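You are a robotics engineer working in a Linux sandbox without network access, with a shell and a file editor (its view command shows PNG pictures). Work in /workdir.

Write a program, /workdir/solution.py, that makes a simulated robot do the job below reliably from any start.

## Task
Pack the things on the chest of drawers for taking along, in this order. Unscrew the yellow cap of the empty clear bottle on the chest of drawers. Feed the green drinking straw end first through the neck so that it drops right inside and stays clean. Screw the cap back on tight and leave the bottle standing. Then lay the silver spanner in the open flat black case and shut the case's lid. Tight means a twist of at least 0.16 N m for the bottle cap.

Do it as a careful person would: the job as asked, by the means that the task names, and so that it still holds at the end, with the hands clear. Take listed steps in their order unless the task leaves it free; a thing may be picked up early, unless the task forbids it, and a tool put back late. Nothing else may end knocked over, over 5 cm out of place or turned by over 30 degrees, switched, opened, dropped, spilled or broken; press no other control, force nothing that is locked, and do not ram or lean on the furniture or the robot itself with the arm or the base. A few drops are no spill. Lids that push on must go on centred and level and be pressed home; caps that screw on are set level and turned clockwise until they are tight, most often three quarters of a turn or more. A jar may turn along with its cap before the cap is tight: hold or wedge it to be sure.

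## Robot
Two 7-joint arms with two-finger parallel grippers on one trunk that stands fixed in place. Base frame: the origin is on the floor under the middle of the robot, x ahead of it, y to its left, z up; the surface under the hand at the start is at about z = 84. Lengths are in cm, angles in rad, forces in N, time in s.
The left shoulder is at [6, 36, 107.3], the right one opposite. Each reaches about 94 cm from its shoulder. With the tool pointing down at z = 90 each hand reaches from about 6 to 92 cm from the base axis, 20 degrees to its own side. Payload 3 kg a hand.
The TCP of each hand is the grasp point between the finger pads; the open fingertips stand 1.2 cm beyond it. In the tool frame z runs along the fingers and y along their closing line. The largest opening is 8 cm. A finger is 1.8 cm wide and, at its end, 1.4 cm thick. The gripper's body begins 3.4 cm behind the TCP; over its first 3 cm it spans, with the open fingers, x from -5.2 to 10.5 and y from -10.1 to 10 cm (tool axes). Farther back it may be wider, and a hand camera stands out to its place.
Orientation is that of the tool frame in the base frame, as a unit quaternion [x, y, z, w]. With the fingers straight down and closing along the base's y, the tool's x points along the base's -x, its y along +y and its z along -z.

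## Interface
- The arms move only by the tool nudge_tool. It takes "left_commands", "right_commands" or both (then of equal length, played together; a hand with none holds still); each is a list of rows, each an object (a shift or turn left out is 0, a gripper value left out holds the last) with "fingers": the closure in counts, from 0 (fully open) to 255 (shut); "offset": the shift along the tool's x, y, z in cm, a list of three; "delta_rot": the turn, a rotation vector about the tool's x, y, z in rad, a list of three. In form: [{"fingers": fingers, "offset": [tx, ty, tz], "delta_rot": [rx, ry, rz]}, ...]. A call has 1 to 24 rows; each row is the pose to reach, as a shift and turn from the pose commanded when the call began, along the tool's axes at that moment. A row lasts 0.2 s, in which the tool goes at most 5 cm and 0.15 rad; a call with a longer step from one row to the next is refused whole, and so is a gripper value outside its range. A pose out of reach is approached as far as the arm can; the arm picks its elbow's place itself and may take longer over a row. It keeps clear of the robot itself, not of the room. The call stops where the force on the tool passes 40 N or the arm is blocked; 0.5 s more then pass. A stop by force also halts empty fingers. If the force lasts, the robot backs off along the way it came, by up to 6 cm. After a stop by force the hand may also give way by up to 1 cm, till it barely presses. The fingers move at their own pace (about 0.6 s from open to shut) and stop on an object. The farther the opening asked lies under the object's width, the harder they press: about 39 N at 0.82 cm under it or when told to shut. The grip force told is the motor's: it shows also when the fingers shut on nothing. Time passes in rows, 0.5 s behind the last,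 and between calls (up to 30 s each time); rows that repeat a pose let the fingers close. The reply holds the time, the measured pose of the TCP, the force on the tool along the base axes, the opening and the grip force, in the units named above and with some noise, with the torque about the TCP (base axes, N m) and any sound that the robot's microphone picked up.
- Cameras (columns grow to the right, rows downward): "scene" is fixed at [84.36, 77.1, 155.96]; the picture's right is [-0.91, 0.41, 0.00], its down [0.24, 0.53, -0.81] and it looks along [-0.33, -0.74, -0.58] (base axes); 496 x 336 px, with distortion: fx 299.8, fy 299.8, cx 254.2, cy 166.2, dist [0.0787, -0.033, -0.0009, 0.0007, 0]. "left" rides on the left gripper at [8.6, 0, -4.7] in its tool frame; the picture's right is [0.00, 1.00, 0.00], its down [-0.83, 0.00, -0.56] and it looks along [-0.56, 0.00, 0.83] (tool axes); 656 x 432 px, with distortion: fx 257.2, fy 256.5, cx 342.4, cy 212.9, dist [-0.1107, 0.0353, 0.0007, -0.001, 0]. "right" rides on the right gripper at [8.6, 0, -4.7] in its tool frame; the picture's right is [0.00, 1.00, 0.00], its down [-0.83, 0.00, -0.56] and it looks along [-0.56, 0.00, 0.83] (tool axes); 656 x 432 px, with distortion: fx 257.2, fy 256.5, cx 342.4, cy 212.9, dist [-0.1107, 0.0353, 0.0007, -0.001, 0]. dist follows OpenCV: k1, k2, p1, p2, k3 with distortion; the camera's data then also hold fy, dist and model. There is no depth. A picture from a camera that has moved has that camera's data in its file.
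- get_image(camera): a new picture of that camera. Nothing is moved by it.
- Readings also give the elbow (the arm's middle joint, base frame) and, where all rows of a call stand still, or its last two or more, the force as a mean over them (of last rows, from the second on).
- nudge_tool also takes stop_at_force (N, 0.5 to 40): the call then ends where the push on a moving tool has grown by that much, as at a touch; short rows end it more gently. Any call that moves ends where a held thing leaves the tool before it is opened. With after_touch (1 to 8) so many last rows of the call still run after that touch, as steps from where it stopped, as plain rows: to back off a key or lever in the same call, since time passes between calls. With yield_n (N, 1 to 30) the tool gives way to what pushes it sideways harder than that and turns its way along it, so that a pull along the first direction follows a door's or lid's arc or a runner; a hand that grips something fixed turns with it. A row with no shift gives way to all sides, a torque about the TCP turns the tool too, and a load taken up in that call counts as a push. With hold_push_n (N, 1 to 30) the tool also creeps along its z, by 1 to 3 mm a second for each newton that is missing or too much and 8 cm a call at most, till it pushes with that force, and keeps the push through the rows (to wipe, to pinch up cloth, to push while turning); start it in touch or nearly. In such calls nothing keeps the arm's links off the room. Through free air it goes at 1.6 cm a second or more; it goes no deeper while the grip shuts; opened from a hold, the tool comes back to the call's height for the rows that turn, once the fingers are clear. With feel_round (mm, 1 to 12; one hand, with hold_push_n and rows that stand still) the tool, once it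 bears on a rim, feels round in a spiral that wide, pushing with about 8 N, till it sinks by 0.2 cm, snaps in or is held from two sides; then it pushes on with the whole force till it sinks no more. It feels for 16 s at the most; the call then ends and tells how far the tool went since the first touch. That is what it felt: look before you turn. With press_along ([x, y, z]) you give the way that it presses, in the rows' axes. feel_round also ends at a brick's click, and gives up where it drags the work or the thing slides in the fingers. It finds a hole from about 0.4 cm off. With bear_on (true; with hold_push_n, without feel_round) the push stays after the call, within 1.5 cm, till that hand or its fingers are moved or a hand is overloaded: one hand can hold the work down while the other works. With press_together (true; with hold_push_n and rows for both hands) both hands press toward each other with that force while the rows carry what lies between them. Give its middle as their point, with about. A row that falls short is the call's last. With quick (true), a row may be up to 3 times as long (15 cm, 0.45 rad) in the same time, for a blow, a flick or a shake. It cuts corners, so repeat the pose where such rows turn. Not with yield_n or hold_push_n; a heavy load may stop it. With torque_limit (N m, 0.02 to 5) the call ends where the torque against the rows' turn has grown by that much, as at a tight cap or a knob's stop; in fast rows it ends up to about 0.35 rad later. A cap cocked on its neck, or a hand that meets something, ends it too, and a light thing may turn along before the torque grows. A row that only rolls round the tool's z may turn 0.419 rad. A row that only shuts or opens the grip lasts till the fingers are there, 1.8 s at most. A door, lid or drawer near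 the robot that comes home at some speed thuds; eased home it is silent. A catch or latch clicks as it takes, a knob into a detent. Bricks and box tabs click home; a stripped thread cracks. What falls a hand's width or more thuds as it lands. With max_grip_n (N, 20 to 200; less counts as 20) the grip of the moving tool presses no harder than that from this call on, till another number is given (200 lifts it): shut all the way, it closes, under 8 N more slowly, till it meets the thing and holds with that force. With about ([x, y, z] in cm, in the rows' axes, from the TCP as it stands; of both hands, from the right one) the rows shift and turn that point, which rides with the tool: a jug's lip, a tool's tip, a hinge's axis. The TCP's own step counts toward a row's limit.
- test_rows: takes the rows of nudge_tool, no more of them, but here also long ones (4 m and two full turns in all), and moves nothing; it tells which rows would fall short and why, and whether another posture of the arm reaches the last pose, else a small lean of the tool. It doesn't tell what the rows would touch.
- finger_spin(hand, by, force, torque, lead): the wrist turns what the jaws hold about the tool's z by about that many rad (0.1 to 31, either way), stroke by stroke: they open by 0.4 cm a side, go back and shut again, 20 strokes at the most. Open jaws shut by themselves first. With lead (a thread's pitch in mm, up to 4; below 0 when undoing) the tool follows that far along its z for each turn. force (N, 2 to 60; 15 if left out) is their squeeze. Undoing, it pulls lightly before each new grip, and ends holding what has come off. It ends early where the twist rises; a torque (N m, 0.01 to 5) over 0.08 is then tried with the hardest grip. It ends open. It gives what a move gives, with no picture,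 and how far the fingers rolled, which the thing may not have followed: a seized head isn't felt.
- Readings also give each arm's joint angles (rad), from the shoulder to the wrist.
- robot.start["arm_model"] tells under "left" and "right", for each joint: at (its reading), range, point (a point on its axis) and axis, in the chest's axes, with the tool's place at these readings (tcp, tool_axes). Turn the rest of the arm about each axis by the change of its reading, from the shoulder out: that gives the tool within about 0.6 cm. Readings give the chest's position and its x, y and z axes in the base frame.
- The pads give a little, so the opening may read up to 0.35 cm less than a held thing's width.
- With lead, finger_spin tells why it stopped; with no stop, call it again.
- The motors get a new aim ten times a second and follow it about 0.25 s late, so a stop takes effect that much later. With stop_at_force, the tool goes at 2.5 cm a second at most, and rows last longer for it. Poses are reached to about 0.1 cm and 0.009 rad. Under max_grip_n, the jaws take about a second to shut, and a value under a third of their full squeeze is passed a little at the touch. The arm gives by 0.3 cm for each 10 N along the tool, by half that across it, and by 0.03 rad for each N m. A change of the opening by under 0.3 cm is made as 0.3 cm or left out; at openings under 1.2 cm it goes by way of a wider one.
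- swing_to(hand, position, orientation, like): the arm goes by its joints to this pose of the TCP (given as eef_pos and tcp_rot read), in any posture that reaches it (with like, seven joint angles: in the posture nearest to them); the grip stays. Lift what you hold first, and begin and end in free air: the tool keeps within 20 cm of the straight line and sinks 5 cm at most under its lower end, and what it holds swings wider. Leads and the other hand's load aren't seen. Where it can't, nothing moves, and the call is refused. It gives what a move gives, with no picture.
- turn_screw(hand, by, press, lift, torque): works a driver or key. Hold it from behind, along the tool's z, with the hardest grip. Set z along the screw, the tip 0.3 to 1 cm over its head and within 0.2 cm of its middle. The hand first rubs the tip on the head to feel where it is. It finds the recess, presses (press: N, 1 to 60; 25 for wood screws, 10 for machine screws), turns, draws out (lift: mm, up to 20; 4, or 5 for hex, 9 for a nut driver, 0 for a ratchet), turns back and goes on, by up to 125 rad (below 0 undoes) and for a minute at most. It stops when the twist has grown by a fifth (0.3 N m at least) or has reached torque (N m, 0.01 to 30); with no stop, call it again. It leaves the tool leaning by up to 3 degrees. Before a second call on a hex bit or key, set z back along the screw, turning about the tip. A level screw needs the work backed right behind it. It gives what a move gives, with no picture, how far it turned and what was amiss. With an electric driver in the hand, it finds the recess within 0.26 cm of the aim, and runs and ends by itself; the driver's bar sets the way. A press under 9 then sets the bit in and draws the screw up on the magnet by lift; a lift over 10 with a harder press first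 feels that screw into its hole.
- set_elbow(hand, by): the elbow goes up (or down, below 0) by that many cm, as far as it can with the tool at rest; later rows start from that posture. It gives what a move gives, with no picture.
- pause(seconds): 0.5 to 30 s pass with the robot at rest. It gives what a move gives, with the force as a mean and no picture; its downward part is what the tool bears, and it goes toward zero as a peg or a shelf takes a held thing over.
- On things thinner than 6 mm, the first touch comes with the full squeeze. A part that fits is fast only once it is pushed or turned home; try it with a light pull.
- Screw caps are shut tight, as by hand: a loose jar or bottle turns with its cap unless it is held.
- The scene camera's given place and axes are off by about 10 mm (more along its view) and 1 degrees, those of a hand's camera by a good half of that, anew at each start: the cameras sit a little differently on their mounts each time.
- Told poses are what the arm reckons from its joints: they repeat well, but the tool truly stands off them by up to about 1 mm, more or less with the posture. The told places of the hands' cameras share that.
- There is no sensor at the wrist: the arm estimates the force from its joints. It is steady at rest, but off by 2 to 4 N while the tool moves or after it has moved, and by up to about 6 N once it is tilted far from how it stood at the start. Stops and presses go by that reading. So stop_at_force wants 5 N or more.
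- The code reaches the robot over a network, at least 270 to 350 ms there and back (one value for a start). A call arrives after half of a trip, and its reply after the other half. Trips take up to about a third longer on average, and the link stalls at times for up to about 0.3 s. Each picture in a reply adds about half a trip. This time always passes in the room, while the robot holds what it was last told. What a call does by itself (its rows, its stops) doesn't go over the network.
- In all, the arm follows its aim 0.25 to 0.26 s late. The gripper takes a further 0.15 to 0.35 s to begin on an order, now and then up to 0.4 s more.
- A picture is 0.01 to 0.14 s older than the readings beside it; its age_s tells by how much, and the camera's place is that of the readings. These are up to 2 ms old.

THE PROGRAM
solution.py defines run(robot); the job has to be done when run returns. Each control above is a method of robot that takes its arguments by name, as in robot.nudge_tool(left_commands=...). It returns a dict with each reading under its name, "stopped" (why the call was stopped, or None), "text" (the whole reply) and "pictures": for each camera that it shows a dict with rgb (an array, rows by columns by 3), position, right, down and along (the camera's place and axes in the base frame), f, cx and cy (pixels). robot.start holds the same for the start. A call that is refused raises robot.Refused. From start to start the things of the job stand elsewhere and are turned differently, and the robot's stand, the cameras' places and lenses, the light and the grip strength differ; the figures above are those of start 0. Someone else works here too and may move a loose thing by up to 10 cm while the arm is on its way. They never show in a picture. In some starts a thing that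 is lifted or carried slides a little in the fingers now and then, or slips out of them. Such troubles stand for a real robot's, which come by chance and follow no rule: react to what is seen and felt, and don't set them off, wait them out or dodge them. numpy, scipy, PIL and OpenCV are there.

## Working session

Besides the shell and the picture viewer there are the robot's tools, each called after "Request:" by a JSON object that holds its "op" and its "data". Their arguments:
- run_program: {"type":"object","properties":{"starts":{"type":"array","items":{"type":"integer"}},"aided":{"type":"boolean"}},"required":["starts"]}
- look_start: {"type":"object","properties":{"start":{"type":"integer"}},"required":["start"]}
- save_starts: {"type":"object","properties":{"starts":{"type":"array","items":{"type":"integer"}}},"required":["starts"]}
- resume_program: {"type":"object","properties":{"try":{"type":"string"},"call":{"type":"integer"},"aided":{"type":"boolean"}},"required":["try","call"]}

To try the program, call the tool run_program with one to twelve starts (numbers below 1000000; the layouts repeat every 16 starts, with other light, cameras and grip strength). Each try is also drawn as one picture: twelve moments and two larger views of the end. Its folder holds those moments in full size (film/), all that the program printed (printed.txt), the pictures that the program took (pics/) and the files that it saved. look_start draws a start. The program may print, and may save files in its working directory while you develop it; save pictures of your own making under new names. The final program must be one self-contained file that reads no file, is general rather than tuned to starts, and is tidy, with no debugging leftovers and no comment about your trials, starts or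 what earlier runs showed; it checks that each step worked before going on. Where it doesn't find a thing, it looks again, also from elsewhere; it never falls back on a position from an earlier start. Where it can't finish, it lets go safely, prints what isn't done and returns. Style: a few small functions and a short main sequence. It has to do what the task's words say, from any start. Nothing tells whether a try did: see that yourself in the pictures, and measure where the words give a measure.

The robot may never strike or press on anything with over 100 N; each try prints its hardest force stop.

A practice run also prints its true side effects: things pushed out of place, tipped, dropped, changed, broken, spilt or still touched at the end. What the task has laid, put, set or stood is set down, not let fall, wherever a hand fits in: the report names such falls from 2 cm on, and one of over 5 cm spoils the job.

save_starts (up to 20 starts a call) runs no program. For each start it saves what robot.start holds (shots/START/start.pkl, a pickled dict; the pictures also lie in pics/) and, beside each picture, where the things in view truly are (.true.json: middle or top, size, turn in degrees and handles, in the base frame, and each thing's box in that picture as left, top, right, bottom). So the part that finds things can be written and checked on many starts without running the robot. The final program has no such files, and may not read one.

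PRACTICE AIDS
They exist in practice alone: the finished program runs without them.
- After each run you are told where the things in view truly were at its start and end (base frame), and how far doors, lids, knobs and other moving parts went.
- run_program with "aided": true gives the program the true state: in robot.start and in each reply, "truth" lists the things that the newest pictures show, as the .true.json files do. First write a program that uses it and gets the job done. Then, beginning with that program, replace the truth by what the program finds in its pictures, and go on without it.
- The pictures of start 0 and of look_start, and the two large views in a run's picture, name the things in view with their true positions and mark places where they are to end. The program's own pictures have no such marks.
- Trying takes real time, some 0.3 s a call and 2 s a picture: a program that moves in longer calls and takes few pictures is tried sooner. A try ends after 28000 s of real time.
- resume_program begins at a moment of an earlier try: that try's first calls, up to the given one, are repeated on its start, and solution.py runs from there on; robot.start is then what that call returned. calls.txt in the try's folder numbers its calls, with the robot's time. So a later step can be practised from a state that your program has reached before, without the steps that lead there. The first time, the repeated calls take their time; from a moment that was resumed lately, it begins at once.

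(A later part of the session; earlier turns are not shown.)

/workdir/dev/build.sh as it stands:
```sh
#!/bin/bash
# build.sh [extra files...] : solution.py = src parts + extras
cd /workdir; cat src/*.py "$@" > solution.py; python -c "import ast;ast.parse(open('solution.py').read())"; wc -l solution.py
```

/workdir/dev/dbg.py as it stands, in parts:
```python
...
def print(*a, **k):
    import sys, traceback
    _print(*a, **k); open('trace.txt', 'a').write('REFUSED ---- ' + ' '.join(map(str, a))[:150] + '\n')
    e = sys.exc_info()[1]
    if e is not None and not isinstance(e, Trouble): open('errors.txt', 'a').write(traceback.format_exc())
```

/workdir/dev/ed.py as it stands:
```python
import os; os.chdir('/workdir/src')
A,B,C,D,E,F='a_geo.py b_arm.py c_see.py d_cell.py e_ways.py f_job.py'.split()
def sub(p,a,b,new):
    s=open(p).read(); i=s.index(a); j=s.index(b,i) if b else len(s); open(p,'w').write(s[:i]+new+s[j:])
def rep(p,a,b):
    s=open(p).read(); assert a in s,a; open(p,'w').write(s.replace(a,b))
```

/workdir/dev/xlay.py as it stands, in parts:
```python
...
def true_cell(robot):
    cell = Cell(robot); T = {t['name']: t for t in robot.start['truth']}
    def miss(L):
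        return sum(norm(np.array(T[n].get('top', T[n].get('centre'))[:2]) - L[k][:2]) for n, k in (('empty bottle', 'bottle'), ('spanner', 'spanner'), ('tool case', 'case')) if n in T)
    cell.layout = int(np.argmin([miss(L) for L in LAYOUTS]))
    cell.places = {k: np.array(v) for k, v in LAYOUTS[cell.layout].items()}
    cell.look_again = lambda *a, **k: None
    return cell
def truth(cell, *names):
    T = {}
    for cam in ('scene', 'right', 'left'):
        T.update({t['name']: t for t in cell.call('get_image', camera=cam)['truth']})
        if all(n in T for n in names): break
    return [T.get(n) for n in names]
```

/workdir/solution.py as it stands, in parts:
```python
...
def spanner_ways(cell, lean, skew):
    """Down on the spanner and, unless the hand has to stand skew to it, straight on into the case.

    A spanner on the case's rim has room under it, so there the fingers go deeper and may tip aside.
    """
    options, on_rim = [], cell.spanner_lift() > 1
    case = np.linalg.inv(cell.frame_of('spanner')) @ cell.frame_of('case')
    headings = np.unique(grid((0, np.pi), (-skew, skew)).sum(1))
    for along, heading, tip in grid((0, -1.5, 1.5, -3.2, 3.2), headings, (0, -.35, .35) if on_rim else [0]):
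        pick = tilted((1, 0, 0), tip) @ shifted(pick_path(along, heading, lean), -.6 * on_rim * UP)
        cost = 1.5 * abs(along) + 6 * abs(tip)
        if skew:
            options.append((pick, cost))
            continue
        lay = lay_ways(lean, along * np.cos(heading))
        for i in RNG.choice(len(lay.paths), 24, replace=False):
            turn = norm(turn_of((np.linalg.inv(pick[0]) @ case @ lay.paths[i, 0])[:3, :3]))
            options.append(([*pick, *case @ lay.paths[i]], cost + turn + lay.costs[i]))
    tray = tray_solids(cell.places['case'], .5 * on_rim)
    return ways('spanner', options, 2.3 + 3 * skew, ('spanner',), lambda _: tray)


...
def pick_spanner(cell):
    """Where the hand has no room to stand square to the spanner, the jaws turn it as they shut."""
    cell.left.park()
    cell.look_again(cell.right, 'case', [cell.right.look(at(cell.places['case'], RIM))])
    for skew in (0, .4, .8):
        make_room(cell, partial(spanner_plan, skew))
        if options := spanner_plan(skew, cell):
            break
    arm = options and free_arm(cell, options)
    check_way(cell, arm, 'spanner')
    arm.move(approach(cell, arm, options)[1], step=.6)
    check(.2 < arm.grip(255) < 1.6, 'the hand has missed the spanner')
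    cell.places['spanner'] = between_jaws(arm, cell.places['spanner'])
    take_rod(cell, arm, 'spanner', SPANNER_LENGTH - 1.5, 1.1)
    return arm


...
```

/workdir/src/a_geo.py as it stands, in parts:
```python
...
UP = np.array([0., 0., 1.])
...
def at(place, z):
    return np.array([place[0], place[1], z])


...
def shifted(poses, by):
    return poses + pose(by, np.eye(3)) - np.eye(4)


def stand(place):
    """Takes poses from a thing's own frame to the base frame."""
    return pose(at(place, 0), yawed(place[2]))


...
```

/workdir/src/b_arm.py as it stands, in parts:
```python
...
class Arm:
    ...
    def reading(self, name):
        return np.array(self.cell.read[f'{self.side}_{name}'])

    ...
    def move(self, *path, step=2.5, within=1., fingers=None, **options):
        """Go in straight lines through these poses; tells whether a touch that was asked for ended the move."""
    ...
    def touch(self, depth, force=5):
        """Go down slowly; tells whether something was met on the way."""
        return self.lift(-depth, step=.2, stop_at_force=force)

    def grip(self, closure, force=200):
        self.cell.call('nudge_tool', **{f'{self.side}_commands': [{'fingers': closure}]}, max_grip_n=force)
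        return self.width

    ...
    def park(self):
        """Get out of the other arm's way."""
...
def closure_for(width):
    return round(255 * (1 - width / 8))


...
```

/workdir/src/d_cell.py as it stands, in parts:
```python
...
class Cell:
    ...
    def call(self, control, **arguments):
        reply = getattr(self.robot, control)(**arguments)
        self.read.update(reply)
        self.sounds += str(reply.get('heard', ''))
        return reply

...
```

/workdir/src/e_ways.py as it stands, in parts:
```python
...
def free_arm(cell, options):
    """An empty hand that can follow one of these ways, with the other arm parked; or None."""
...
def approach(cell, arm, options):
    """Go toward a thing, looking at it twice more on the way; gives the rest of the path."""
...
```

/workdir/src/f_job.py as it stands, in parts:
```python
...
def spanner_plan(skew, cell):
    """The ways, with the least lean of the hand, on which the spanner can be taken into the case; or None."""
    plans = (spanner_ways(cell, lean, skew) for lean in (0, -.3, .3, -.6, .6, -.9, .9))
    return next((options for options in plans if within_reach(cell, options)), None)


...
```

View /workdir/dev/s.png

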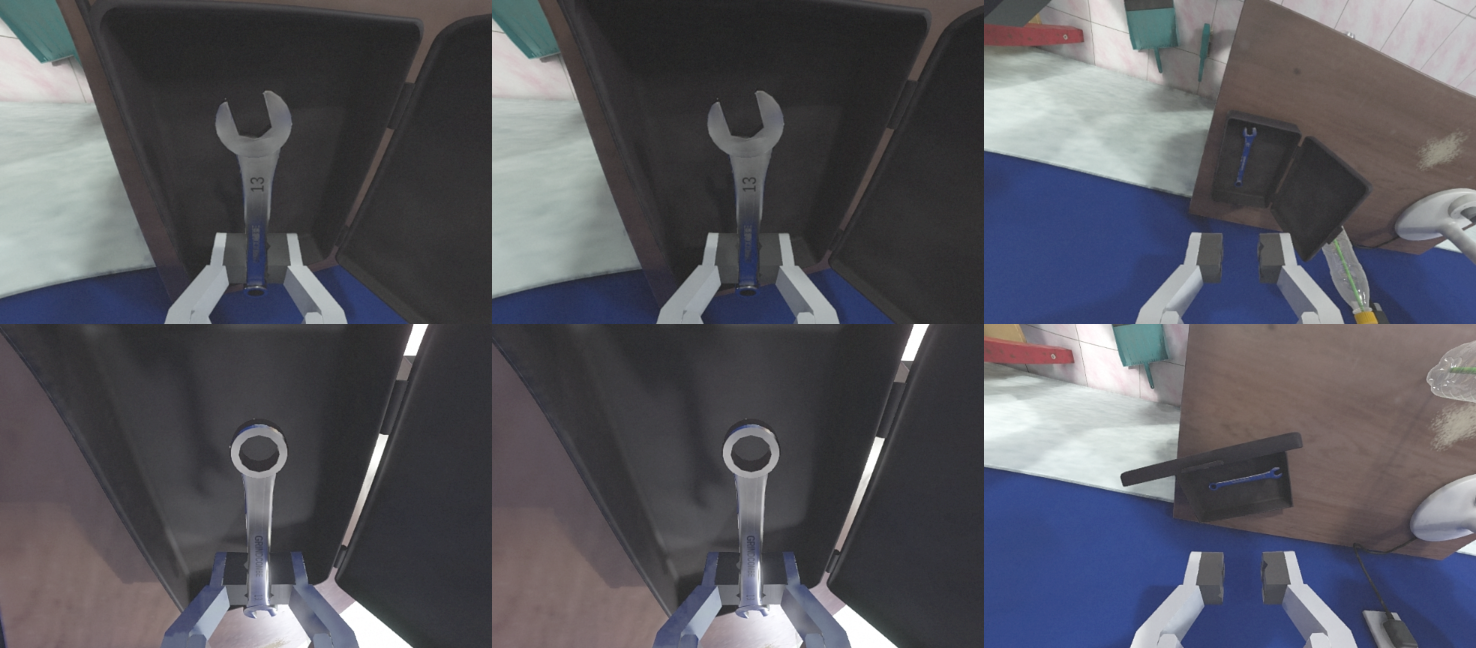

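```bash
cd /workdir; cat > dev/xgrip.py <<'E'

def run(robot):
    cell = true_cell(robot); cell.left.park()
    options = spanner_plan(0, cell); arm = free_arm(cell, options); down = approach(cell, arm, options)[1]; out = []
    for dz in (0, 0, 0, 0, .1, .1, .2, .2, .3):
        arm.move(shifted(down, dz * UP), step=1); w = arm.grip(255)
        try:
            arm.move(shifted(down, 8 * UP), step=1.5); arm.move(shifted(down, (dz + .1) * UP), step=1.5); out.append(f'{dz}:{w}/{arm.width}')
        except Trouble as e:
            out.append(f'{dz}:{w} {str(e)[:18]}'); arm.grip(closure_for(2.3))
            t, = truth(cell, 'spanner'); yaw = np.radians(t['yaw']); old = cell.places['spanner']
            cell.places['spanner'] = at(t['centre'], yaw - np.pi * round((yaw - old[2]) / np.pi)); down = stand(cell.places['spanner']) @ np.linalg.inv(stand(old)) @ down
            arm.move(shifted(down, 3 * UP))
        arm.grip(closure_for(2.3))
    print(*out)
E
dev/build.sh dev/xlay.py dev/xgrip.py
```

```text
1829 solution.py
```

Request:
{"op": "run_program", "data": {"starts": [141,150,145,97], "aided": true}}

```text
start 141: the program ran to its end; ended at 85 s after 52 calls; force stops 1, the hardest at 40 N; side effects: none; picture: runs/063_start141/film.png
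truly, at the start (base frame, cm): empty bottle middle [82.0, -7.1, 95.2], turned -55.0 degrees; drinking straw middle [81.1, 17.5, 84.3], turned 135.0 degrees; spare bottle top [82.0, -7.1, 84.4], turned -55.0 degrees; spanner middle [65.3, -3.9, 84.3], turned -74.0 degrees; tool case top [63.3, -25.5, 84.4], turned 155.0 degrees; tool case lid middle [59.0, -34.9, 92.8], turned to 115.0 degrees (shut 0.0, open 115.0)
truly, at the end (base frame, cm): empty bottle middle [82.0, -7.1, 95.2], turned -55.0 degrees; drinking straw middle [81.1, 17.5, 84.3], turned 135.0 degrees; spare bottle top [82.0, -7.1, 84.4], turned -55.0 degrees; spanner middle [67.2, -9.3, 84.3], turned -73.0 degrees; tool case top [63.3, -25.5, 84.4], turned 155.0 degrees; tool case lid middle [59.0, -34.9, 92.8], turned to 115.0 degrees (shut 0.0, open 115.0); tool case middle [63.3, -25.5, 85.7], turned 155.0 degrees; top chest drawer middle [77.4, 7.4, 71.4], slid to 0.0 (shut 0.0, open 34.3); bottle cap middle [82.0, -7.1, 106.0], turned -55.0 degrees; second chest drawer middle [77.4, 7.5, 54.0], slid to 0.0 (shut 0.0, open 34.3); desk fan cord middle [104.9, -2.7, 87.8]; desk fan plug middle [102.3, -9.0, 104.0], turned -135.0 degrees; desk fan speed dial middle [96.5, 20.7, 88.7], turned to 0.0 degrees (shut 0.0, open 120.0); desk fan middle [102.2, 16.7, 103.9], turned -125.0 degrees
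truly, parts that move: tool case lid turns from 0 (shut) to 115 (open) degrees: 115 at the start, 115 to 115 on the way, 115 at the end; top chest drawer slides from 0 (shut) to 343 (open) mm: 0 at the start, 0 to 0 on the way, 0 at the end; desk fan speed dial turns from 0 (shut) to 120 (open) degrees: 0 at the start, 0 to 0 on the way, 0 at the end; desk fan vanes turns from 0 (shut) to 180 (open) degrees: 0 at the start, 0 to 0 on the way, 0 at the end; second chest drawer slides from 0 (shut) to 343 (open) mm: 0 at the start, 0 to 0 on the way, 0 at the end
0:0.95/0.95 0:0.95/0.95 0:0.95/0.95 0:0.95/0.95 0.1:0.93 stopped in row 6 ( 0.1:0.95/0.95 0.2:0.93/0.93 0.2:0.93/0.93 0.3:0.0/0.0

start 150: the program ran to its end; ended at 86 s after 49 calls; force stops 0; side effects: none; picture: runs/063_start150/film.png
truly, at the start (base frame, cm): empty bottle middle [63.6, 16.3, 95.2], turned 95.0 degrees; drinking straw middle [77.6, 21.0, 84.3], turned 135.0 degrees; spare bottle top [63.6, 16.3, 84.4], turned 95.0 degrees; spanner middle [55.2, 1.3, 84.3], turned 65.0 degrees; tool case top [64.9, -19.9, 84.4], turned 73.0 degrees; tool case lid middle [55.0, -16.9, 92.8], turned to 115.0 degrees (shut 0.0, open 115.0); bottle cap middle [63.6, 16.3, 106.0], turned 95.0 degrees; desk fan vanes middle [95.3, 22.6, 110.5], turned to 0.0 degrees (shut 0.0, open 180.0)
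truly, at the end (base frame, cm): empty bottle middle [63.6, 16.3, 95.2], turned 95.0 degrees; drinking straw middle [77.6, 21.0, 84.3], turned 135.0 degrees; spare bottle top [63.6, 16.3, 84.4], turned 95.0 degrees; spanner middle [55.9, 2.8, 84.3], turned 66.0 degrees; tool case top [64.9, -19.9, 84.4], turned 73.0 degrees; tool case lid middle [55.0, -16.9, 92.8], turned to 115.0 degrees (shut 0.0, open 115.0); tool case middle [64.9, -19.9, 85.7], turned 73.0 degrees; top chest drawer middle [73.9, 11.0, 71.4], slid to 0.0 (shut 0.0, open 34.3); bottle cap middle [63.6, 16.3, 106.0], turned 95.0 degrees; second chest drawer middle [73.8, 11.0, 54.0], slid to 0.0 (shut 0.0, open 34.3); desk fan speed dial middle [92.9, 24.3, 88.7], turned to 0.0 degrees (shut 0.0, open 120.0)
truly, parts that move: tool case lid turns from 0 (shut) to 115 (open) degrees: 115 at the start, 115 to 115 on the way, 115 at the end; desk fan vanes turns from 0 (shut) to 180 (open) degrees: 0 at the start, 0 to 0 on the way, 0 at the end; top chest drawer slides from 0 (shut) to 343 (open) mm: 0 at the start, 0 to 0 on the way, 0 at the end; desk fan speed dial turns from 0 (shut) to 120 (open) degrees: 0 at the start, 0 to 0 on the way, 0 at the end; second chest drawer slides from 0 (shut) to 343 (open) mm: 0 at the start, 0 to 0 on the way, 0 at the end
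0:0.97/0.97 0:0.97/0.97 0:0.97/0.97 0:0.97/0.97 0.1:0.97/0.97 0.1:0.97/0.97 0.2:0.94/0.94 0.2:0.94/0.94 0.3:0.0/0.0

start 145: the program ran to its end; ended at 84 s after 51 calls; force stops 0; side effects: spanner was dropped, not set down; spanner was let fall 6 cm into its place; picture: runs/063_start145/film.png
truly, at the start (base frame, cm): empty bottle middle [83.2, -7.7, 95.2], turned -27.0 degrees; drinking straw middle [77.6, 21.0, 84.3], turned 135.0 degrees; spare bottle top [83.2, -7.7, 84.4], turned -27.0 degrees; spanner middle [41.7, -4.8, 84.3], turned -120.0 degrees; tool case top [58.3, -17.0, 84.4], turned -40.0 degrees; tool case lid middle [65.0, -9.1, 92.8], turned to 115.0 degrees (shut 0.0, open 115.0)
truly, at the end (base frame, cm): empty bottle middle [83.2, -7.7, 95.2], turned -27.0 degrees; drinking straw middle [77.6, 21.0, 84.3], turned 135.0 degrees; spare bottle top [83.2, -7.7, 84.4], turned -27.0 degrees; spanner middle [41.0, -7.0, 84.3], turned -123.0 degrees; tool case top [58.3, -17.0, 84.4], turned -40.0 degrees; tool case lid middle [65.0, -9.1, 92.8], turned to 115.0 degrees (shut 0.0, open 115.0); tool case middle [58.3, -17.0, 85.7], turned -40.0 degrees; top chest drawer middle [73.9, 11.0, 71.4], slid to 0.0 (shut 0.0, open 34.3)
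truly, parts that move: tool case lid turns from 0 (shut) to 115 (open) degrees: 115 at the start, 115 to 115 on the way, 115 at the end; top chest drawer slides from 0 (shut) to 343 (open) mm: 0 at the start, 0 to 0 on the way, 0 at the end
0:0.95/0.95 0:0.95/0.95 0:0.99/0.99 0:0.99/0.99 0.1:0.99/0.99 0.1:0.99/0.95 0.2:0.95/0.95 0.2:0.95 stopped in row 6 ( 0.3:0.0/0.0

start 97: the program ran to its end; ended at 80 s after 49 calls; force stops 0; side effects: none; picture: runs/063_start97/film.png
truly, at the start (base frame, cm): empty bottle middle [83.2, -7.7, 95.2], turned -27.0 degrees; drinking straw middle [77.6, 21.0, 84.3], turned 135.0 degrees; spare bottle top [83.2, -7.7, 84.4], turned -27.0 degrees; spanner middle [41.7, -4.8, 84.3], turned -120.0 degrees; tool case top [58.3, -17.0, 84.4], turned -40.0 degrees; tool case lid middle [65.0, -9.1, 92.8], turned to 115.0 degrees (shut 0.0, open 115.0)
truly, at the end (base frame, cm): empty bottle middle [83.2, -7.7, 95.2], turned -27.0 degrees; drinking straw middle [77.6, 21.0, 84.3], turned 135.0 degrees; spare bottle top [83.2, -7.7, 84.4], turned -27.0 degrees; spanner middle [49.9, -2.9, 84.3], turned -121.0 degrees; tool case top [58.3, -17.0, 84.4], turned -40.0 degrees; tool case lid middle [65.0, -9.1, 92.8], turned to 115.0 degrees (shut 0.0, open 115.0); tool case middle [58.3, -17.0, 85.7], turned -40.0 degrees; top chest drawer middle [73.9, 11.0, 71.4], slid to 0.0 (shut 0.0, open 34.3)
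truly, parts that move: tool case lid turns from 0 (shut) to 115 (open) degrees: 115 at the start, 115 to 115 on the way, 115 at the end; top chest drawer slides from 0 (shut) to 343 (open) mm: 0 at the start, 0 to 0 on the way, 0 at the end
0:0.0/0.0 0:0.0/0.0 0:0.0/0.0 0:0.0/0.0 0.1:0.0/0.0 0.1:0.0/0.0 0.2:0.0/0.0 0.2:0.0/0.0 0.3:0.0/0.0
```

```bash
cd /workdir; cat > dev/xgrip.py <<'E'

def run(robot):
    cell = true_cell(robot); cell.left.park()
    options = spanner_plan(0, cell); arm = free_arm(cell, options); down = approach(cell, arm, options)[1]; out = []
    cell.call('pause', seconds=2)
    for dz in (-.1, -.2, -.3, 0, .1, .15, .2, .15, .2, .15, -.15):
        t, = truth(cell, 'spanner'); yaw = np.radians(t['yaw']); old = cell.places['spanner']
        cell.places['spanner'] = at(t['centre'], yaw - np.pi * round((yaw - old[2]) / np.pi)); down = stand(cell.places['spanner']) @ np.linalg.inv(stand(old)) @ down
        arm.move(shifted(down, 1.5 * UP), shifted(down, dz * UP), step=.6); f, z = arm.reading('wrist_force')[2], arm.pos[2]; w = arm.grip(255)
        try:
            arm.move(shifted(down, 8 * UP), step=1.5); cell.call('pause', seconds=15); arm.move(shifted(down, (dz + .1) * UP), step=1.5); out.append(f'{dz}: z{z} f{f} {w}/{arm.width}')
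        except Trouble as e:
            out.append(f'{dz}: z{z} {w} {str(e)[:18]}')
        arm.grip(closure_for(2.3)); arm.move(shifted(down, 3 * UP))
    print(*out, sep=' | ')
E
dev/build.sh dev/xlay.py dev/xgrip.py
```

```text
1829 solution.py
```

Request:
{"op": "run_program", "data": {"starts": [141,150,149,97], "aided": true}}

```text
start 141: the program ran to its end; ended at 304 s after 93 calls; force stops 0; side effects: none; picture: runs/064_start141/film.png
truly, at the start (base frame, cm): empty bottle middle [82.0, -7.1, 95.2], turned -55.0 degrees; drinking straw middle [81.1, 17.5, 84.3], turned 135.0 degrees; spare bottle top [82.0, -7.1, 84.4], turned -55.0 degrees; spanner middle [65.3, -3.9, 84.3], turned -74.0 degrees; tool case top [63.3, -25.5, 84.4], turned 155.0 degrees; tool case lid middle [59.0, -34.9, 92.8], turned to 115.0 degrees (shut 0.0, open 115.0)
truly, at the end (base frame, cm): empty bottle middle [82.0, -7.1, 95.2], turned -55.0 degrees; drinking straw middle [81.1, 17.5, 84.3], turned 135.0 degrees; spare bottle top [82.0, -7.1, 84.4], turned -55.0 degrees; spanner middle [68.8, -9.0, 84.3], turned -65.0 degrees; tool case top [63.3, -25.5, 84.4], turned 155.0 degrees; tool case lid middle [59.0, -34.9, 92.8], turned to 115.0 degrees (shut 0.0, open 115.0); tool case middle [63.3, -25.5, 85.7], turned 155.0 degrees; bottle cap middle [82.0, -7.1, 106.0], turned -55.0 degrees; top chest drawer middle [77.4, 7.4, 71.4], slid to 0.0 (shut 0.0, open 34.3); desk fan plug middle [102.3, -9.0, 104.0], turned -135.0 degrees; desk fan cord middle [104.9, -2.7, 87.8]; second chest drawer middle [77.4, 7.5, 54.0], slid to 0.0 (shut 0.0, open 34.3); desk fan speed dial middle [96.5, 20.7, 88.7], turned to 0.0 degrees (shut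 0.0, open 120.0); desk fan middle [102.2, 16.7, 103.9], turned -125.0 degrees
truly, parts that move: tool case lid turns from 0 (shut) to 115 (open) degrees: 115 at the start, 115 to 115 on the way, 115 at the end; top chest drawer slides from 0 (shut) to 343 (open) mm: 0 at the start, 0 to 0 on the way, 0 at the end; desk fan speed dial turns from 0 (shut) to 120 (open) degrees: 0 at the start, 0 to 0 on the way, 0 at the end; desk fan vanes turns from 0 (shut) to 180 (open) degrees: 0 at the start, 0 to 0 on the way, 0 at the end; second chest drawer slides from 0 (shut) to 343 (open) mm: 0 at the start, 0 to 0 on the way, 0 at the end
-0.1: z85.23 f1.3 0.97/0.97 | -0.2: z85.15 f0.6 0.95/0.95 | -0.3: z85.12 f0.7 0.97/0.97 | 0: z85.41 f-0.7 0.95/0.95 | 0.1: z85.45 f0.9 0.97/0.95 | 0.15: z85.47 0.9 stopped in row 6 ( | 0.2: z85.47 f1.1 0.93/0.93 | 0.15: z85.52 f0.3 0.0/0.0 | 0.2: z85.55 f0.7 0.0/0.0 | 0.15: z85.46 f-0.4 0.95/0.95 | -0.15: z85.14 f0.0 0.95/0.95

start 150: the program crashed; ended at 69 s after 23 calls; force stops 1, the hardest at 40 N; side effects: none; picture: runs/064_start150/film.png
truly, at the start (base frame, cm): empty bottle middle [63.6, 16.3, 95.2], turned 95.0 degrees; drinking straw middle [77.6, 21.0, 84.3], turned 135.0 degrees; spare bottle top [63.6, 16.3, 84.4], turned 95.0 degrees; spanner middle [55.2, 1.3, 84.3], turned 65.0 degrees; tool case top [64.9, -19.9, 84.4], turned 73.0 degrees; tool case lid middle [55.0, -16.9, 92.8], turned to 115.0 degrees (shut 0.0, open 115.0); bottle cap middle [63.6, 16.3, 106.0], turned 95.0 degrees; desk fan vanes middle [95.3, 22.6, 110.5], turned to 0.0 degrees (shut 0.0, open 180.0)
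truly, at the end (base frame, cm): empty bottle middle [63.6, 16.3, 95.2], turned 95.0 degrees; drinking straw middle [77.6, 21.0, 84.3], turned 135.0 degrees; spare bottle top [63.6, 16.3, 84.4], turned 95.0 degrees; spanner middle [55.1, 1.4, 84.3], turned 67.0 degrees; tool case top [64.9, -19.9, 84.4], turned 73.0 degrees; tool case lid middle [55.0, -16.9, 92.8], turned to 115.0 degrees (shut 0.0, open 115.0); tool case middle [64.9, -19.9, 85.7], turned 73.0 degrees; top chest drawer middle [73.9, 11.0, 71.4], slid to 0.0 (shut 0.0, open 34.3); bottle cap middle [63.6, 16.3, 106.0], turned 95.0 degrees; second chest drawer middle [73.8, 11.0, 54.0], slid to 0.0 (shut 0.0, open 34.3); desk fan speed dial middle [92.9, 24.3, 88.7], turned to 0.0 degrees (shut 0.0, open 120.0)
truly, parts that move: tool case lid turns from 0 (shut) to 115 (open) degrees: 115 at the start, 115 to 115 on the way, 115 at the end; desk fan vanes turns from 0 (shut) to 180 (open) degrees: 0 at the start, 0 to 0 on the way, 0 at the end; top chest drawer slides from 0 (shut) to 343 (open) mm: 0 at the start, 0 to 0 on the way, 0 at the end; second chest drawer slides from 0 (shut) to 343 (open) mm: 0 at the start, 0 to 0 on the way, 0 at the end; desk fan speed dial turns from 0 (shut) to 120 (open) degrees: 0 at the start, 0 to 0 on the way, 0 at the end
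Traceback (most recent call last):
  File "solution.py", line 1823, in run
    arm.move(shifted(down, 1.5 * UP), shifted(down, dz * UP), step=.6); f, z = arm.reading('wrist_force')[2], arm.pos[2]; w = arm.grip(255)
    ~~~~~~~~^^^^^^^^^^^^^^^^^^^^^^^^^^^^^^^^^^^^^^^^^^^^^^^^^^^^^^^^^^
  File "solution.py", line 428, in move
    check('stop_at_force' in options and 'force' in reply['stopped'], reply['stopped'])
    ~~~~~^^^^^^^^^^^^^^^^^^^^^^^^^^^^^^^^^^^^^^^^^^^^^^^^^^^^^^^^^^^^^^^^^^^^^^^^^^^^^^
  File "solution.py", line 34, in check
    raise Trouble(words)
<run_path>.Trouble: stopped in row 6 (right hand): the force on the tool passed its limit at 40 N (the readings are from after the stop); the commanded pose is now the measured one

start 149: the program ran to its end; ended at 288 s after 91 calls; force stops 0; side effects: none; picture: runs/064_start149/film.png
truly, at the start (base frame, cm): empty bottle middle [70.6, 0.2, 95.2], turned 111.0 degrees; drinking straw middle [74.0, 24.5, 84.3], turned 135.0 degrees; spare bottle top [70.6, 0.2, 84.4], turned 111.0 degrees; spanner middle [54.9, 4.3, 84.3], turned 67.0 degrees; tool case top [60.0, -18.6, 84.4], turned 16.0 degrees; tool case lid middle [57.1, -8.7, 92.8], turned to 115.0 degrees (shut 0.0, open 115.0); bottle cap middle [70.6, 0.2, 106.0], turned 111.0 degrees
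truly, at the end (base frame, cm): empty bottle middle [70.6, 0.2, 95.2], turned 111.0 degrees; drinking straw middle [74.0, 24.5, 84.3], turned 135.0 degrees; spare bottle top [70.6, 0.2, 84.4], turned 111.0 degrees; spanner middle [48.9, 10.0, 84.3], turned 72.0 degrees; tool case top [60.0, -18.6, 84.4], turned 16.0 degrees; tool case lid middle [57.1, -8.7, 92.8], turned to 115.0 degrees (shut 0.0, open 115.0); top chest drawer middle [70.3, 14.5, 71.4], slid to 0.0 (shut 0.0, open 34.3); bottle cap middle [70.6, 0.2, 106.0], turned 111.0 degrees; tool case middle [60.0, -18.6, 85.7], turned 16.0 degrees; second chest drawer middle [70.3, 14.6, 54.0], slid to 0.0 (shut 0.0, open 34.3); desk fan speed dial middle [89.4, 27.8, 88.7], turned to 0.0 degrees (shut 0.0, open 120.0)
truly, parts that move: tool case lid turns from 0 (shut) to 115 (open) degrees: 115 at the start, 115 to 115 on the way, 115 at the end; top chest drawer slides from 0 (shut) to 343 (open) mm: 0 at the start, 0 to 0 on the way, 0 at the end; desk fan speed dial turns from 0 (shut) to 120 (open) degrees: 0 at the start, 0 to 0 on the way, 0 at the end; desk fan vanes turns from 0 (shut) to 180 (open) degrees: 0 at the start, 0 to 0 on the way, 0 at the end; second chest drawer slides from 0 (shut) to 343 (open) mm: 0 at the start, 0 to 0 on the way, 0 at the end
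-0.1: z85.21 f1.3 0.95/0.95 | -0.2: z85.19 f3.6 0.95/0.95 | -0.3: z85.21 f5.9 0.99/0.99 | 0: z85.43 f2.9 0.99/0.95 | 0.1: z85.37 f2.0 0.99/0.99 | 0.15: z85.53 f1.5 0.99/0.99 | 0.2: z85.55 0.95 stopped in row 6 ( | 0.15: z85.51 f2.8 0.95/0.95 | 0.2: z85.57 f1.3 0.0/0.0 | 0.15: z85.52 f1.4 0.95/0.95 | -0.15: z85.2 f3.6 0.99/0.95

start 97: the program ran to its end; ended at 303 s after 93 calls; force stops 1, the hardest at 40 N; side effects: none; picture: runs/064_start97/film.png
truly, at the start (base frame, cm): empty bottle middle [83.2, -7.7, 95.2], turned -27.0 degrees; drinking straw middle [77.6, 21.0, 84.3], turned 135.0 degrees; spare bottle top [83.2, -7.7, 84.4], turned -27.0 degrees; spanner middle [41.7, -4.8, 84.3], turned -120.0 degrees; tool case top [58.3, -17.0, 84.4], turned -40.0 degrees; tool case lid middle [65.0, -9.1, 92.8], turned to 115.0 degrees (shut 0.0, open 115.0)
truly, at the end (base frame, cm): empty bottle middle [83.2, -7.7, 95.2], turned -27.0 degrees; drinking straw middle [77.6, 21.0, 84.3], turned 135.0 degrees; spare bottle top [83.2, -7.7, 84.4], turned -27.0 degrees; spanner middle [42.0, -6.5, 84.3], turned -109.0 degrees; tool case top [58.3, -17.0, 84.4], turned -40.0 degrees; tool case lid middle [65.0, -9.1, 92.8], turned to 115.0 degrees (shut 0.0, open 115.0); tool case middle [58.3, -17.0, 85.7], turned -40.0 degrees; top chest drawer middle [73.9, 11.0, 71.4], slid to 0.0 (shut 0.0, open 34.3); bottle cap middle [83.2, -7.7, 106.0], turned -27.0 degrees
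truly, parts that move: tool case lid turns from 0 (shut) to 115 (open) degrees: 115 at the start, 115 to 115 on the way, 115 at the end; top chest drawer slides from 0 (shut) to 343 (open) mm: 0 at the start, 0 to 0 on the way, 0 at the end
-0.1: z85.28 f2.1 0.96/0.96 | -0.2: z85.24 f1.7 0.96/0.96 | -0.3: z85.21 0.96 stopped in row 6 ( | 0: z85.26 f1.7 0.96/0.96 | 0.1: z85.45 f1.5 0.96/0.96 | 0.15: z85.5 f1.3 0.96/0.96 | 0.2: z85.63 f2.9 0.0/0.0 | 0.15: z85.5 f2.1 0.96/0.96 | 0.2: z85.57 f2.2 0.93/0.93 | 0.15: z85.47 f0.8 0.96/0.96 | -0.15: z85.23 f3.8 0.96/0.96
```

```bash
cd /workdir; python - <<'E'
s=open('dev/xgrip.py').read()
s=s.replace("for dz in (-.1, -.2, -.3, 0, .1, .15, .2, .15, .2, .15, -.15):","for dz in [0] * 10:")
s=s.replace("shifted(down, dz * UP), step=.6);","shifted(down, .5 * UP), step=.6); hit = arm.touch(1);")
s=s.replace("cell.call('pause', seconds=15); ","").replace("f'{dz}: z","f'{int(hit)} z")
open('dev/xgrip.py','w').write(s)
E
dev/build.sh dev/xlay.py dev/xgrip.py
```

```text
1829 solution.py
```

Request:
{"op": "run_program", "data": {"starts": [141,150,149,97], "aided": true}}

```text
start 141: the program ran to its end; ended at 138 s after 85 calls; force stops 0; side effects: none; picture: runs/065_start141/film.png
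truly, at the start (base frame, cm): empty bottle middle [82.0, -7.1, 95.2], turned -55.0 degrees; drinking straw middle [81.1, 17.5, 84.3], turned 135.0 degrees; spare bottle top [82.0, -7.1, 84.4], turned -55.0 degrees; spanner middle [65.3, -3.9, 84.3], turned -74.0 degrees; tool case top [63.3, -25.5, 84.4], turned 155.0 degrees; tool case lid middle [59.0, -34.9, 92.8], turned to 115.0 degrees (shut 0.0, open 115.0)
truly, at the end (base frame, cm): empty bottle middle [82.0, -7.1, 95.2], turned -55.0 degrees; drinking straw middle [81.1, 17.5, 84.3], turned 135.0 degrees; spare bottle top [82.0, -7.1, 84.4], turned -55.0 degrees; spanner middle [66.8, -3.4, 84.3], turned -65.0 degrees; tool case top [63.3, -25.5, 84.4], turned 155.0 degrees; tool case lid middle [59.0, -34.9, 92.8], turned to 115.0 degrees (shut 0.0, open 115.0); tool case middle [63.3, -25.5, 85.7], turned 155.0 degrees; top chest drawer middle [77.4, 7.4, 71.4], slid to 0.0 (shut 0.0, open 34.3); bottle cap middle [82.0, -7.1, 106.0], turned -55.0 degrees; second chest drawer middle [77.4, 7.5, 54.0], slid to 0.0 (shut 0.0, open 34.3); desk fan cord middle [104.9, -2.7, 87.8]; desk fan speed dial middle [96.5, 20.7, 88.7], turned to 0.0 degrees (shut 0.0, open 120.0); desk fan plug middle [102.3, -9.0, 104.0], turned -135.0 degrees; desk fan middle [102.2, 16.7, 103.9], turned -125.0 degrees; desk fan vanes middle [98.8, 19.1, 110.5], turned to 0.0 degrees (shut 0.0, open 180.0)
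truly, parts that move: tool case lid turns from 0 (shut) to 115 (open) degrees: 115 at the start, 115 to 115 on the way, 115 at the end; top chest drawer slides from 0 (shut) to 343 (open) mm: 0 at the start, 0 to 0 on the way, 0 at the end; desk fan speed dial turns from 0 (shut) to 120 (open) degrees: 0 at the start, 0 to 0 on the way, 0 at the end; desk fan vanes turns from 0 (shut) to 180 (open) degrees: 0 at the start, 0 to 0 on the way, 0 at the end; second chest drawer slides from 0 (shut) to 343 (open) mm: 0 at the start, 0 to 0 on the way, 0 at the end
1 z85.14 f1.1 0.95/0.95 | 1 z85.14 f0.2 0.95/0.95 | 1 z85.14 f1.2 0.95/0.95 | 1 z85.14 f0.8 0.95/0.95 | 0 z85.12 f4.5 0.97/0.95 | 0 z85.15 f3.9 0.95/0.95 | 1 z85.15 f0.6 0.95/0.95 | 0 z85.13 f3.8 0.95/0.95 | 1 z85.14 f1.4 0.97/0.97 | 1 z85.14 f1.0 0.97/0.97

start 150: the program ran to its end; ended at 139 s after 83 calls; force stops 0; side effects: none; picture: runs/065_start150/film.png
truly, at the start (base frame, cm): empty bottle middle [63.6, 16.3, 95.2], turned 95.0 degrees; drinking straw middle [77.6, 21.0, 84.3], turned 135.0 degrees; spare bottle top [63.6, 16.3, 84.4], turned 95.0 degrees; spanner middle [55.2, 1.3, 84.3], turned 65.0 degrees; tool case top [64.9, -19.9, 84.4], turned 73.0 degrees; tool case lid middle [55.0, -16.9, 92.8], turned to 115.0 degrees (shut 0.0, open 115.0); bottle cap middle [63.6, 16.3, 106.0], turned 95.0 degrees; desk fan vanes middle [95.3, 22.6, 110.5], turned to 0.0 degrees (shut 0.0, open 180.0)
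truly, at the end (base frame, cm): empty bottle middle [63.6, 16.3, 95.2], turned 95.0 degrees; drinking straw middle [77.6, 21.0, 84.3], turned 135.0 degrees; spare bottle top [63.6, 16.3, 84.4], turned 95.0 degrees; spanner middle [54.5, 2.2, 84.3], turned 90.0 degrees; tool case top [65.4, -20.6, 84.4], turned 68.0 degrees; tool case lid middle [55.8, -16.8, 92.8], turned to 115.0 degrees (shut 0.0, open 115.0); bottle cap middle [63.6, 16.3, 106.0], turned 95.0 degrees; tool case middle [65.4, -20.6, 85.7], turned 68.0 degrees; top chest drawer middle [73.9, 11.0, 71.4], slid to 0.0 (shut 0.0, open 34.3); second chest drawer middle [73.8, 11.0, 54.0], slid to 0.0 (shut 0.0, open 34.3); desk fan speed dial middle [92.9, 24.3, 88.7], turned to 0.0 degrees (shut 0.0, open 120.0)
truly, parts that move: tool case lid turns from 0 (shut) to 115 (open) degrees: 115 at the start, 112.8 to 115 on the way, 115 at the end; desk fan vanes turns from 0 (shut) to 180 (open) degrees: 0 at the start, 0 to 0 on the way, 0 at the end; top chest drawer slides from 0 (shut) to 343 (open) mm: 0 at the start, 0 to 0 on the way, 0 at the end; desk fan speed dial turns from 0 (shut) to 120 (open) degrees: 0 at the start, 0 to 0 on the way, 0 at the end; second chest drawer slides from 0 (shut) to 343 (open) mm: 0 at the start, 0 to 0 on the way, 0 at the end
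1 z85.25 0.97 stopped in row 5 ( | 1 z85.27 0.97 stopped in row 6 ( | 1 z85.24 f1.2 0.97/0.97 | 1 z85.25 f1.0 0.97/0.97 | 1 z85.26 f2.1 0.97/0.97 | 1 z85.22 f1.4 0.97/0.97 | 1 z85.26 f0.9 0.97/0.97 | 1 z85.25 f2.8 0.97/0.97 | 1 z85.24 f1.2 0.97/0.97 | 1 z85.23 f1.2 0.97/0.97

start 149: the program ran to its end; ended at 138 s after 84 calls; force stops 0; side effects: none; picture: runs/065_start149/film.png
truly, at the start (base frame, cm): empty bottle middle [70.6, 0.2, 95.2], turned 111.0 degrees; drinking straw middle [74.0, 24.5, 84.3], turned 135.0 degrees; spare bottle top [70.6, 0.2, 84.4], turned 111.0 degrees; spanner middle [54.9, 4.3, 84.3], turned 67.0 degrees; tool case top [60.0, -18.6, 84.4], turned 16.0 degrees; tool case lid middle [57.1, -8.7, 92.8], turned to 115.0 degrees (shut 0.0, open 115.0); bottle cap middle [70.6, 0.2, 106.0], turned 111.0 degrees
truly, at the end (base frame, cm): empty bottle middle [70.6, 0.2, 95.2], turned 111.0 degrees; drinking straw middle [74.0, 24.5, 84.3], turned 135.0 degrees; spare bottle top [70.6, 0.2, 84.4], turned 111.0 degrees; spanner middle [54.0, 5.2, 84.3], turned 84.0 degrees; tool case top [60.0, -18.6, 84.4], turned 16.0 degrees; tool case lid middle [57.1, -8.7, 92.8], turned to 115.0 degrees (shut 0.0, open 115.0); tool case middle [60.0, -18.6, 85.7], turned 16.0 degrees; bottle cap middle [70.6, 0.2, 106.0], turned 111.0 degrees; top chest drawer middle [70.3, 14.5, 71.4], slid to 0.0 (shut 0.0, open 34.3); second chest drawer middle [70.3, 14.6, 54.0], slid to 0.0 (shut 0.0, open 34.3); desk fan speed dial middle [89.4, 27.8, 88.7], turned to 0.0 degrees (shut 0.0, open 120.0); desk fan cord middle [97.8, 4.4, 87.8]; desk fan plug middle [95.3, -1.9, 104.0], turned -135.0 degrees
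truly, parts that move: tool case lid turns from 0 (shut) to 115 (open) degrees: 115 at the start, 115 to 115 on the way, 115 at the end; top chest drawer slides from 0 (shut) to 343 (open) mm: 0 at the start, 0 to 0 on the way, 0 at the end; desk fan speed dial turns from 0 (shut) to 120 (open) degrees: 0 at the start, 0 to 0 on the way, 0 at the end; desk fan vanes turns from 0 (shut) to 180 (open) degrees: 0 at the start, 0 to 0 on the way, 0 at the end; second chest drawer slides from 0 (shut) to 343 (open) mm: 0 at the start, 0 to 0 on the way, 0 at the end
1 z85.2 f2.6 0.95/0.95 | 1 z85.2 f1.9 0.99/0.99 | 1 z85.21 f0.7 0.99/0.99 | 1 z85.2 f0.2 0.95/0.95 | 1 z85.18 f1.9 0.99/0.99 | 1 z85.19 f2.3 0.99/0.99 | 1 z85.21 f2.0 0.99/0.95 | 1 z85.2 0.99 stopped in row 6 ( | 1 z85.19 f1.7 0.99/0.99 | 1 z85.2 f2.2 0.95/0.95

start 97: the program ran to its end; ended at 130 s after 83 calls; force stops 0; side effects: none; picture: runs/065_start97/film.png
truly, at the start (base frame, cm): empty bottle middle [83.2, -7.7, 95.2], turned -27.0 degrees; drinking straw middle [77.6, 21.0, 84.3], turned 135.0 degrees; spare bottle top [83.2, -7.7, 84.4], turned -27.0 degrees; spanner middle [41.7, -4.8, 84.3], turned -120.0 degrees; tool case top [58.3, -17.0, 84.4], turned -40.0 degrees; tool case lid middle [65.0, -9.1, 92.8], turned to 115.0 degrees (shut 0.0, open 115.0)
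truly, at the end (base frame, cm): empty bottle middle [83.2, -7.7, 95.2], turned -27.0 degrees; drinking straw middle [77.6, 21.0, 84.3], turned 135.0 degrees; spare bottle top [83.2, -7.7, 84.4], turned -27.0 degrees; spanner middle [41.8, -4.8, 84.3], turned -130.0 degrees; tool case top [58.3, -17.0, 84.4], turned -40.0 degrees; tool case lid middle [65.0, -9.1, 92.8], turned to 115.0 degrees (shut 0.0, open 115.0); tool case middle [58.3, -17.0, 85.7], turned -40.0 degrees; top chest drawer middle [73.9, 11.0, 71.4], slid to 0.0 (shut 0.0, open 34.3)
truly, parts that move: tool case lid turns from 0 (shut) to 115 (open) degrees: 115 at the start, 115 to 115 on the way, 115 at the end; top chest drawer slides from 0 (shut) to 343 (open) mm: 0 at the start, 0 to 0 on the way, 0 at the end
1 z85.23 0.96 stopped in row 6 ( | 1 z85.23 0.25 stopped in row 5 ( | 1 z85.22 f1.5 0.96/0.96 | 1 z85.24 f1.4 0.96/0.96 | 1 z85.22 f1.6 0.96/0.96 | 1 z85.23 f2.3 0.96/0.96 | 1 z85.22 f2.0 0.96/0.96 | 1 z85.22 f1.4 0.96/0.96 | 1 z85.21 f0.2 0.96/0.96 | 1 z85.23 f1.2 0.96/0.96
```

```bash
cd /workdir/dev && python - <<'E'
from ed import *
rep(F,'''    arm.move(approach(cell, arm, options)[1], step=.6)
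''','''    arm.move(shifted(approach(cell, arm, options)[1], .5 * UP), step=.6)
    arm.touch(1)
''')
rep(E,"-.6 * on_rim * UP","-.2 * on_rim * UP")
E
python t_all.py "[1,2]"; cd ..; dev/build.sh; grep -c "dbg\|pickle\|open(" solution.py
```

```text
1 2 ok 8s cT
2 1 ok 8s cT
1799 solution.py
0
```

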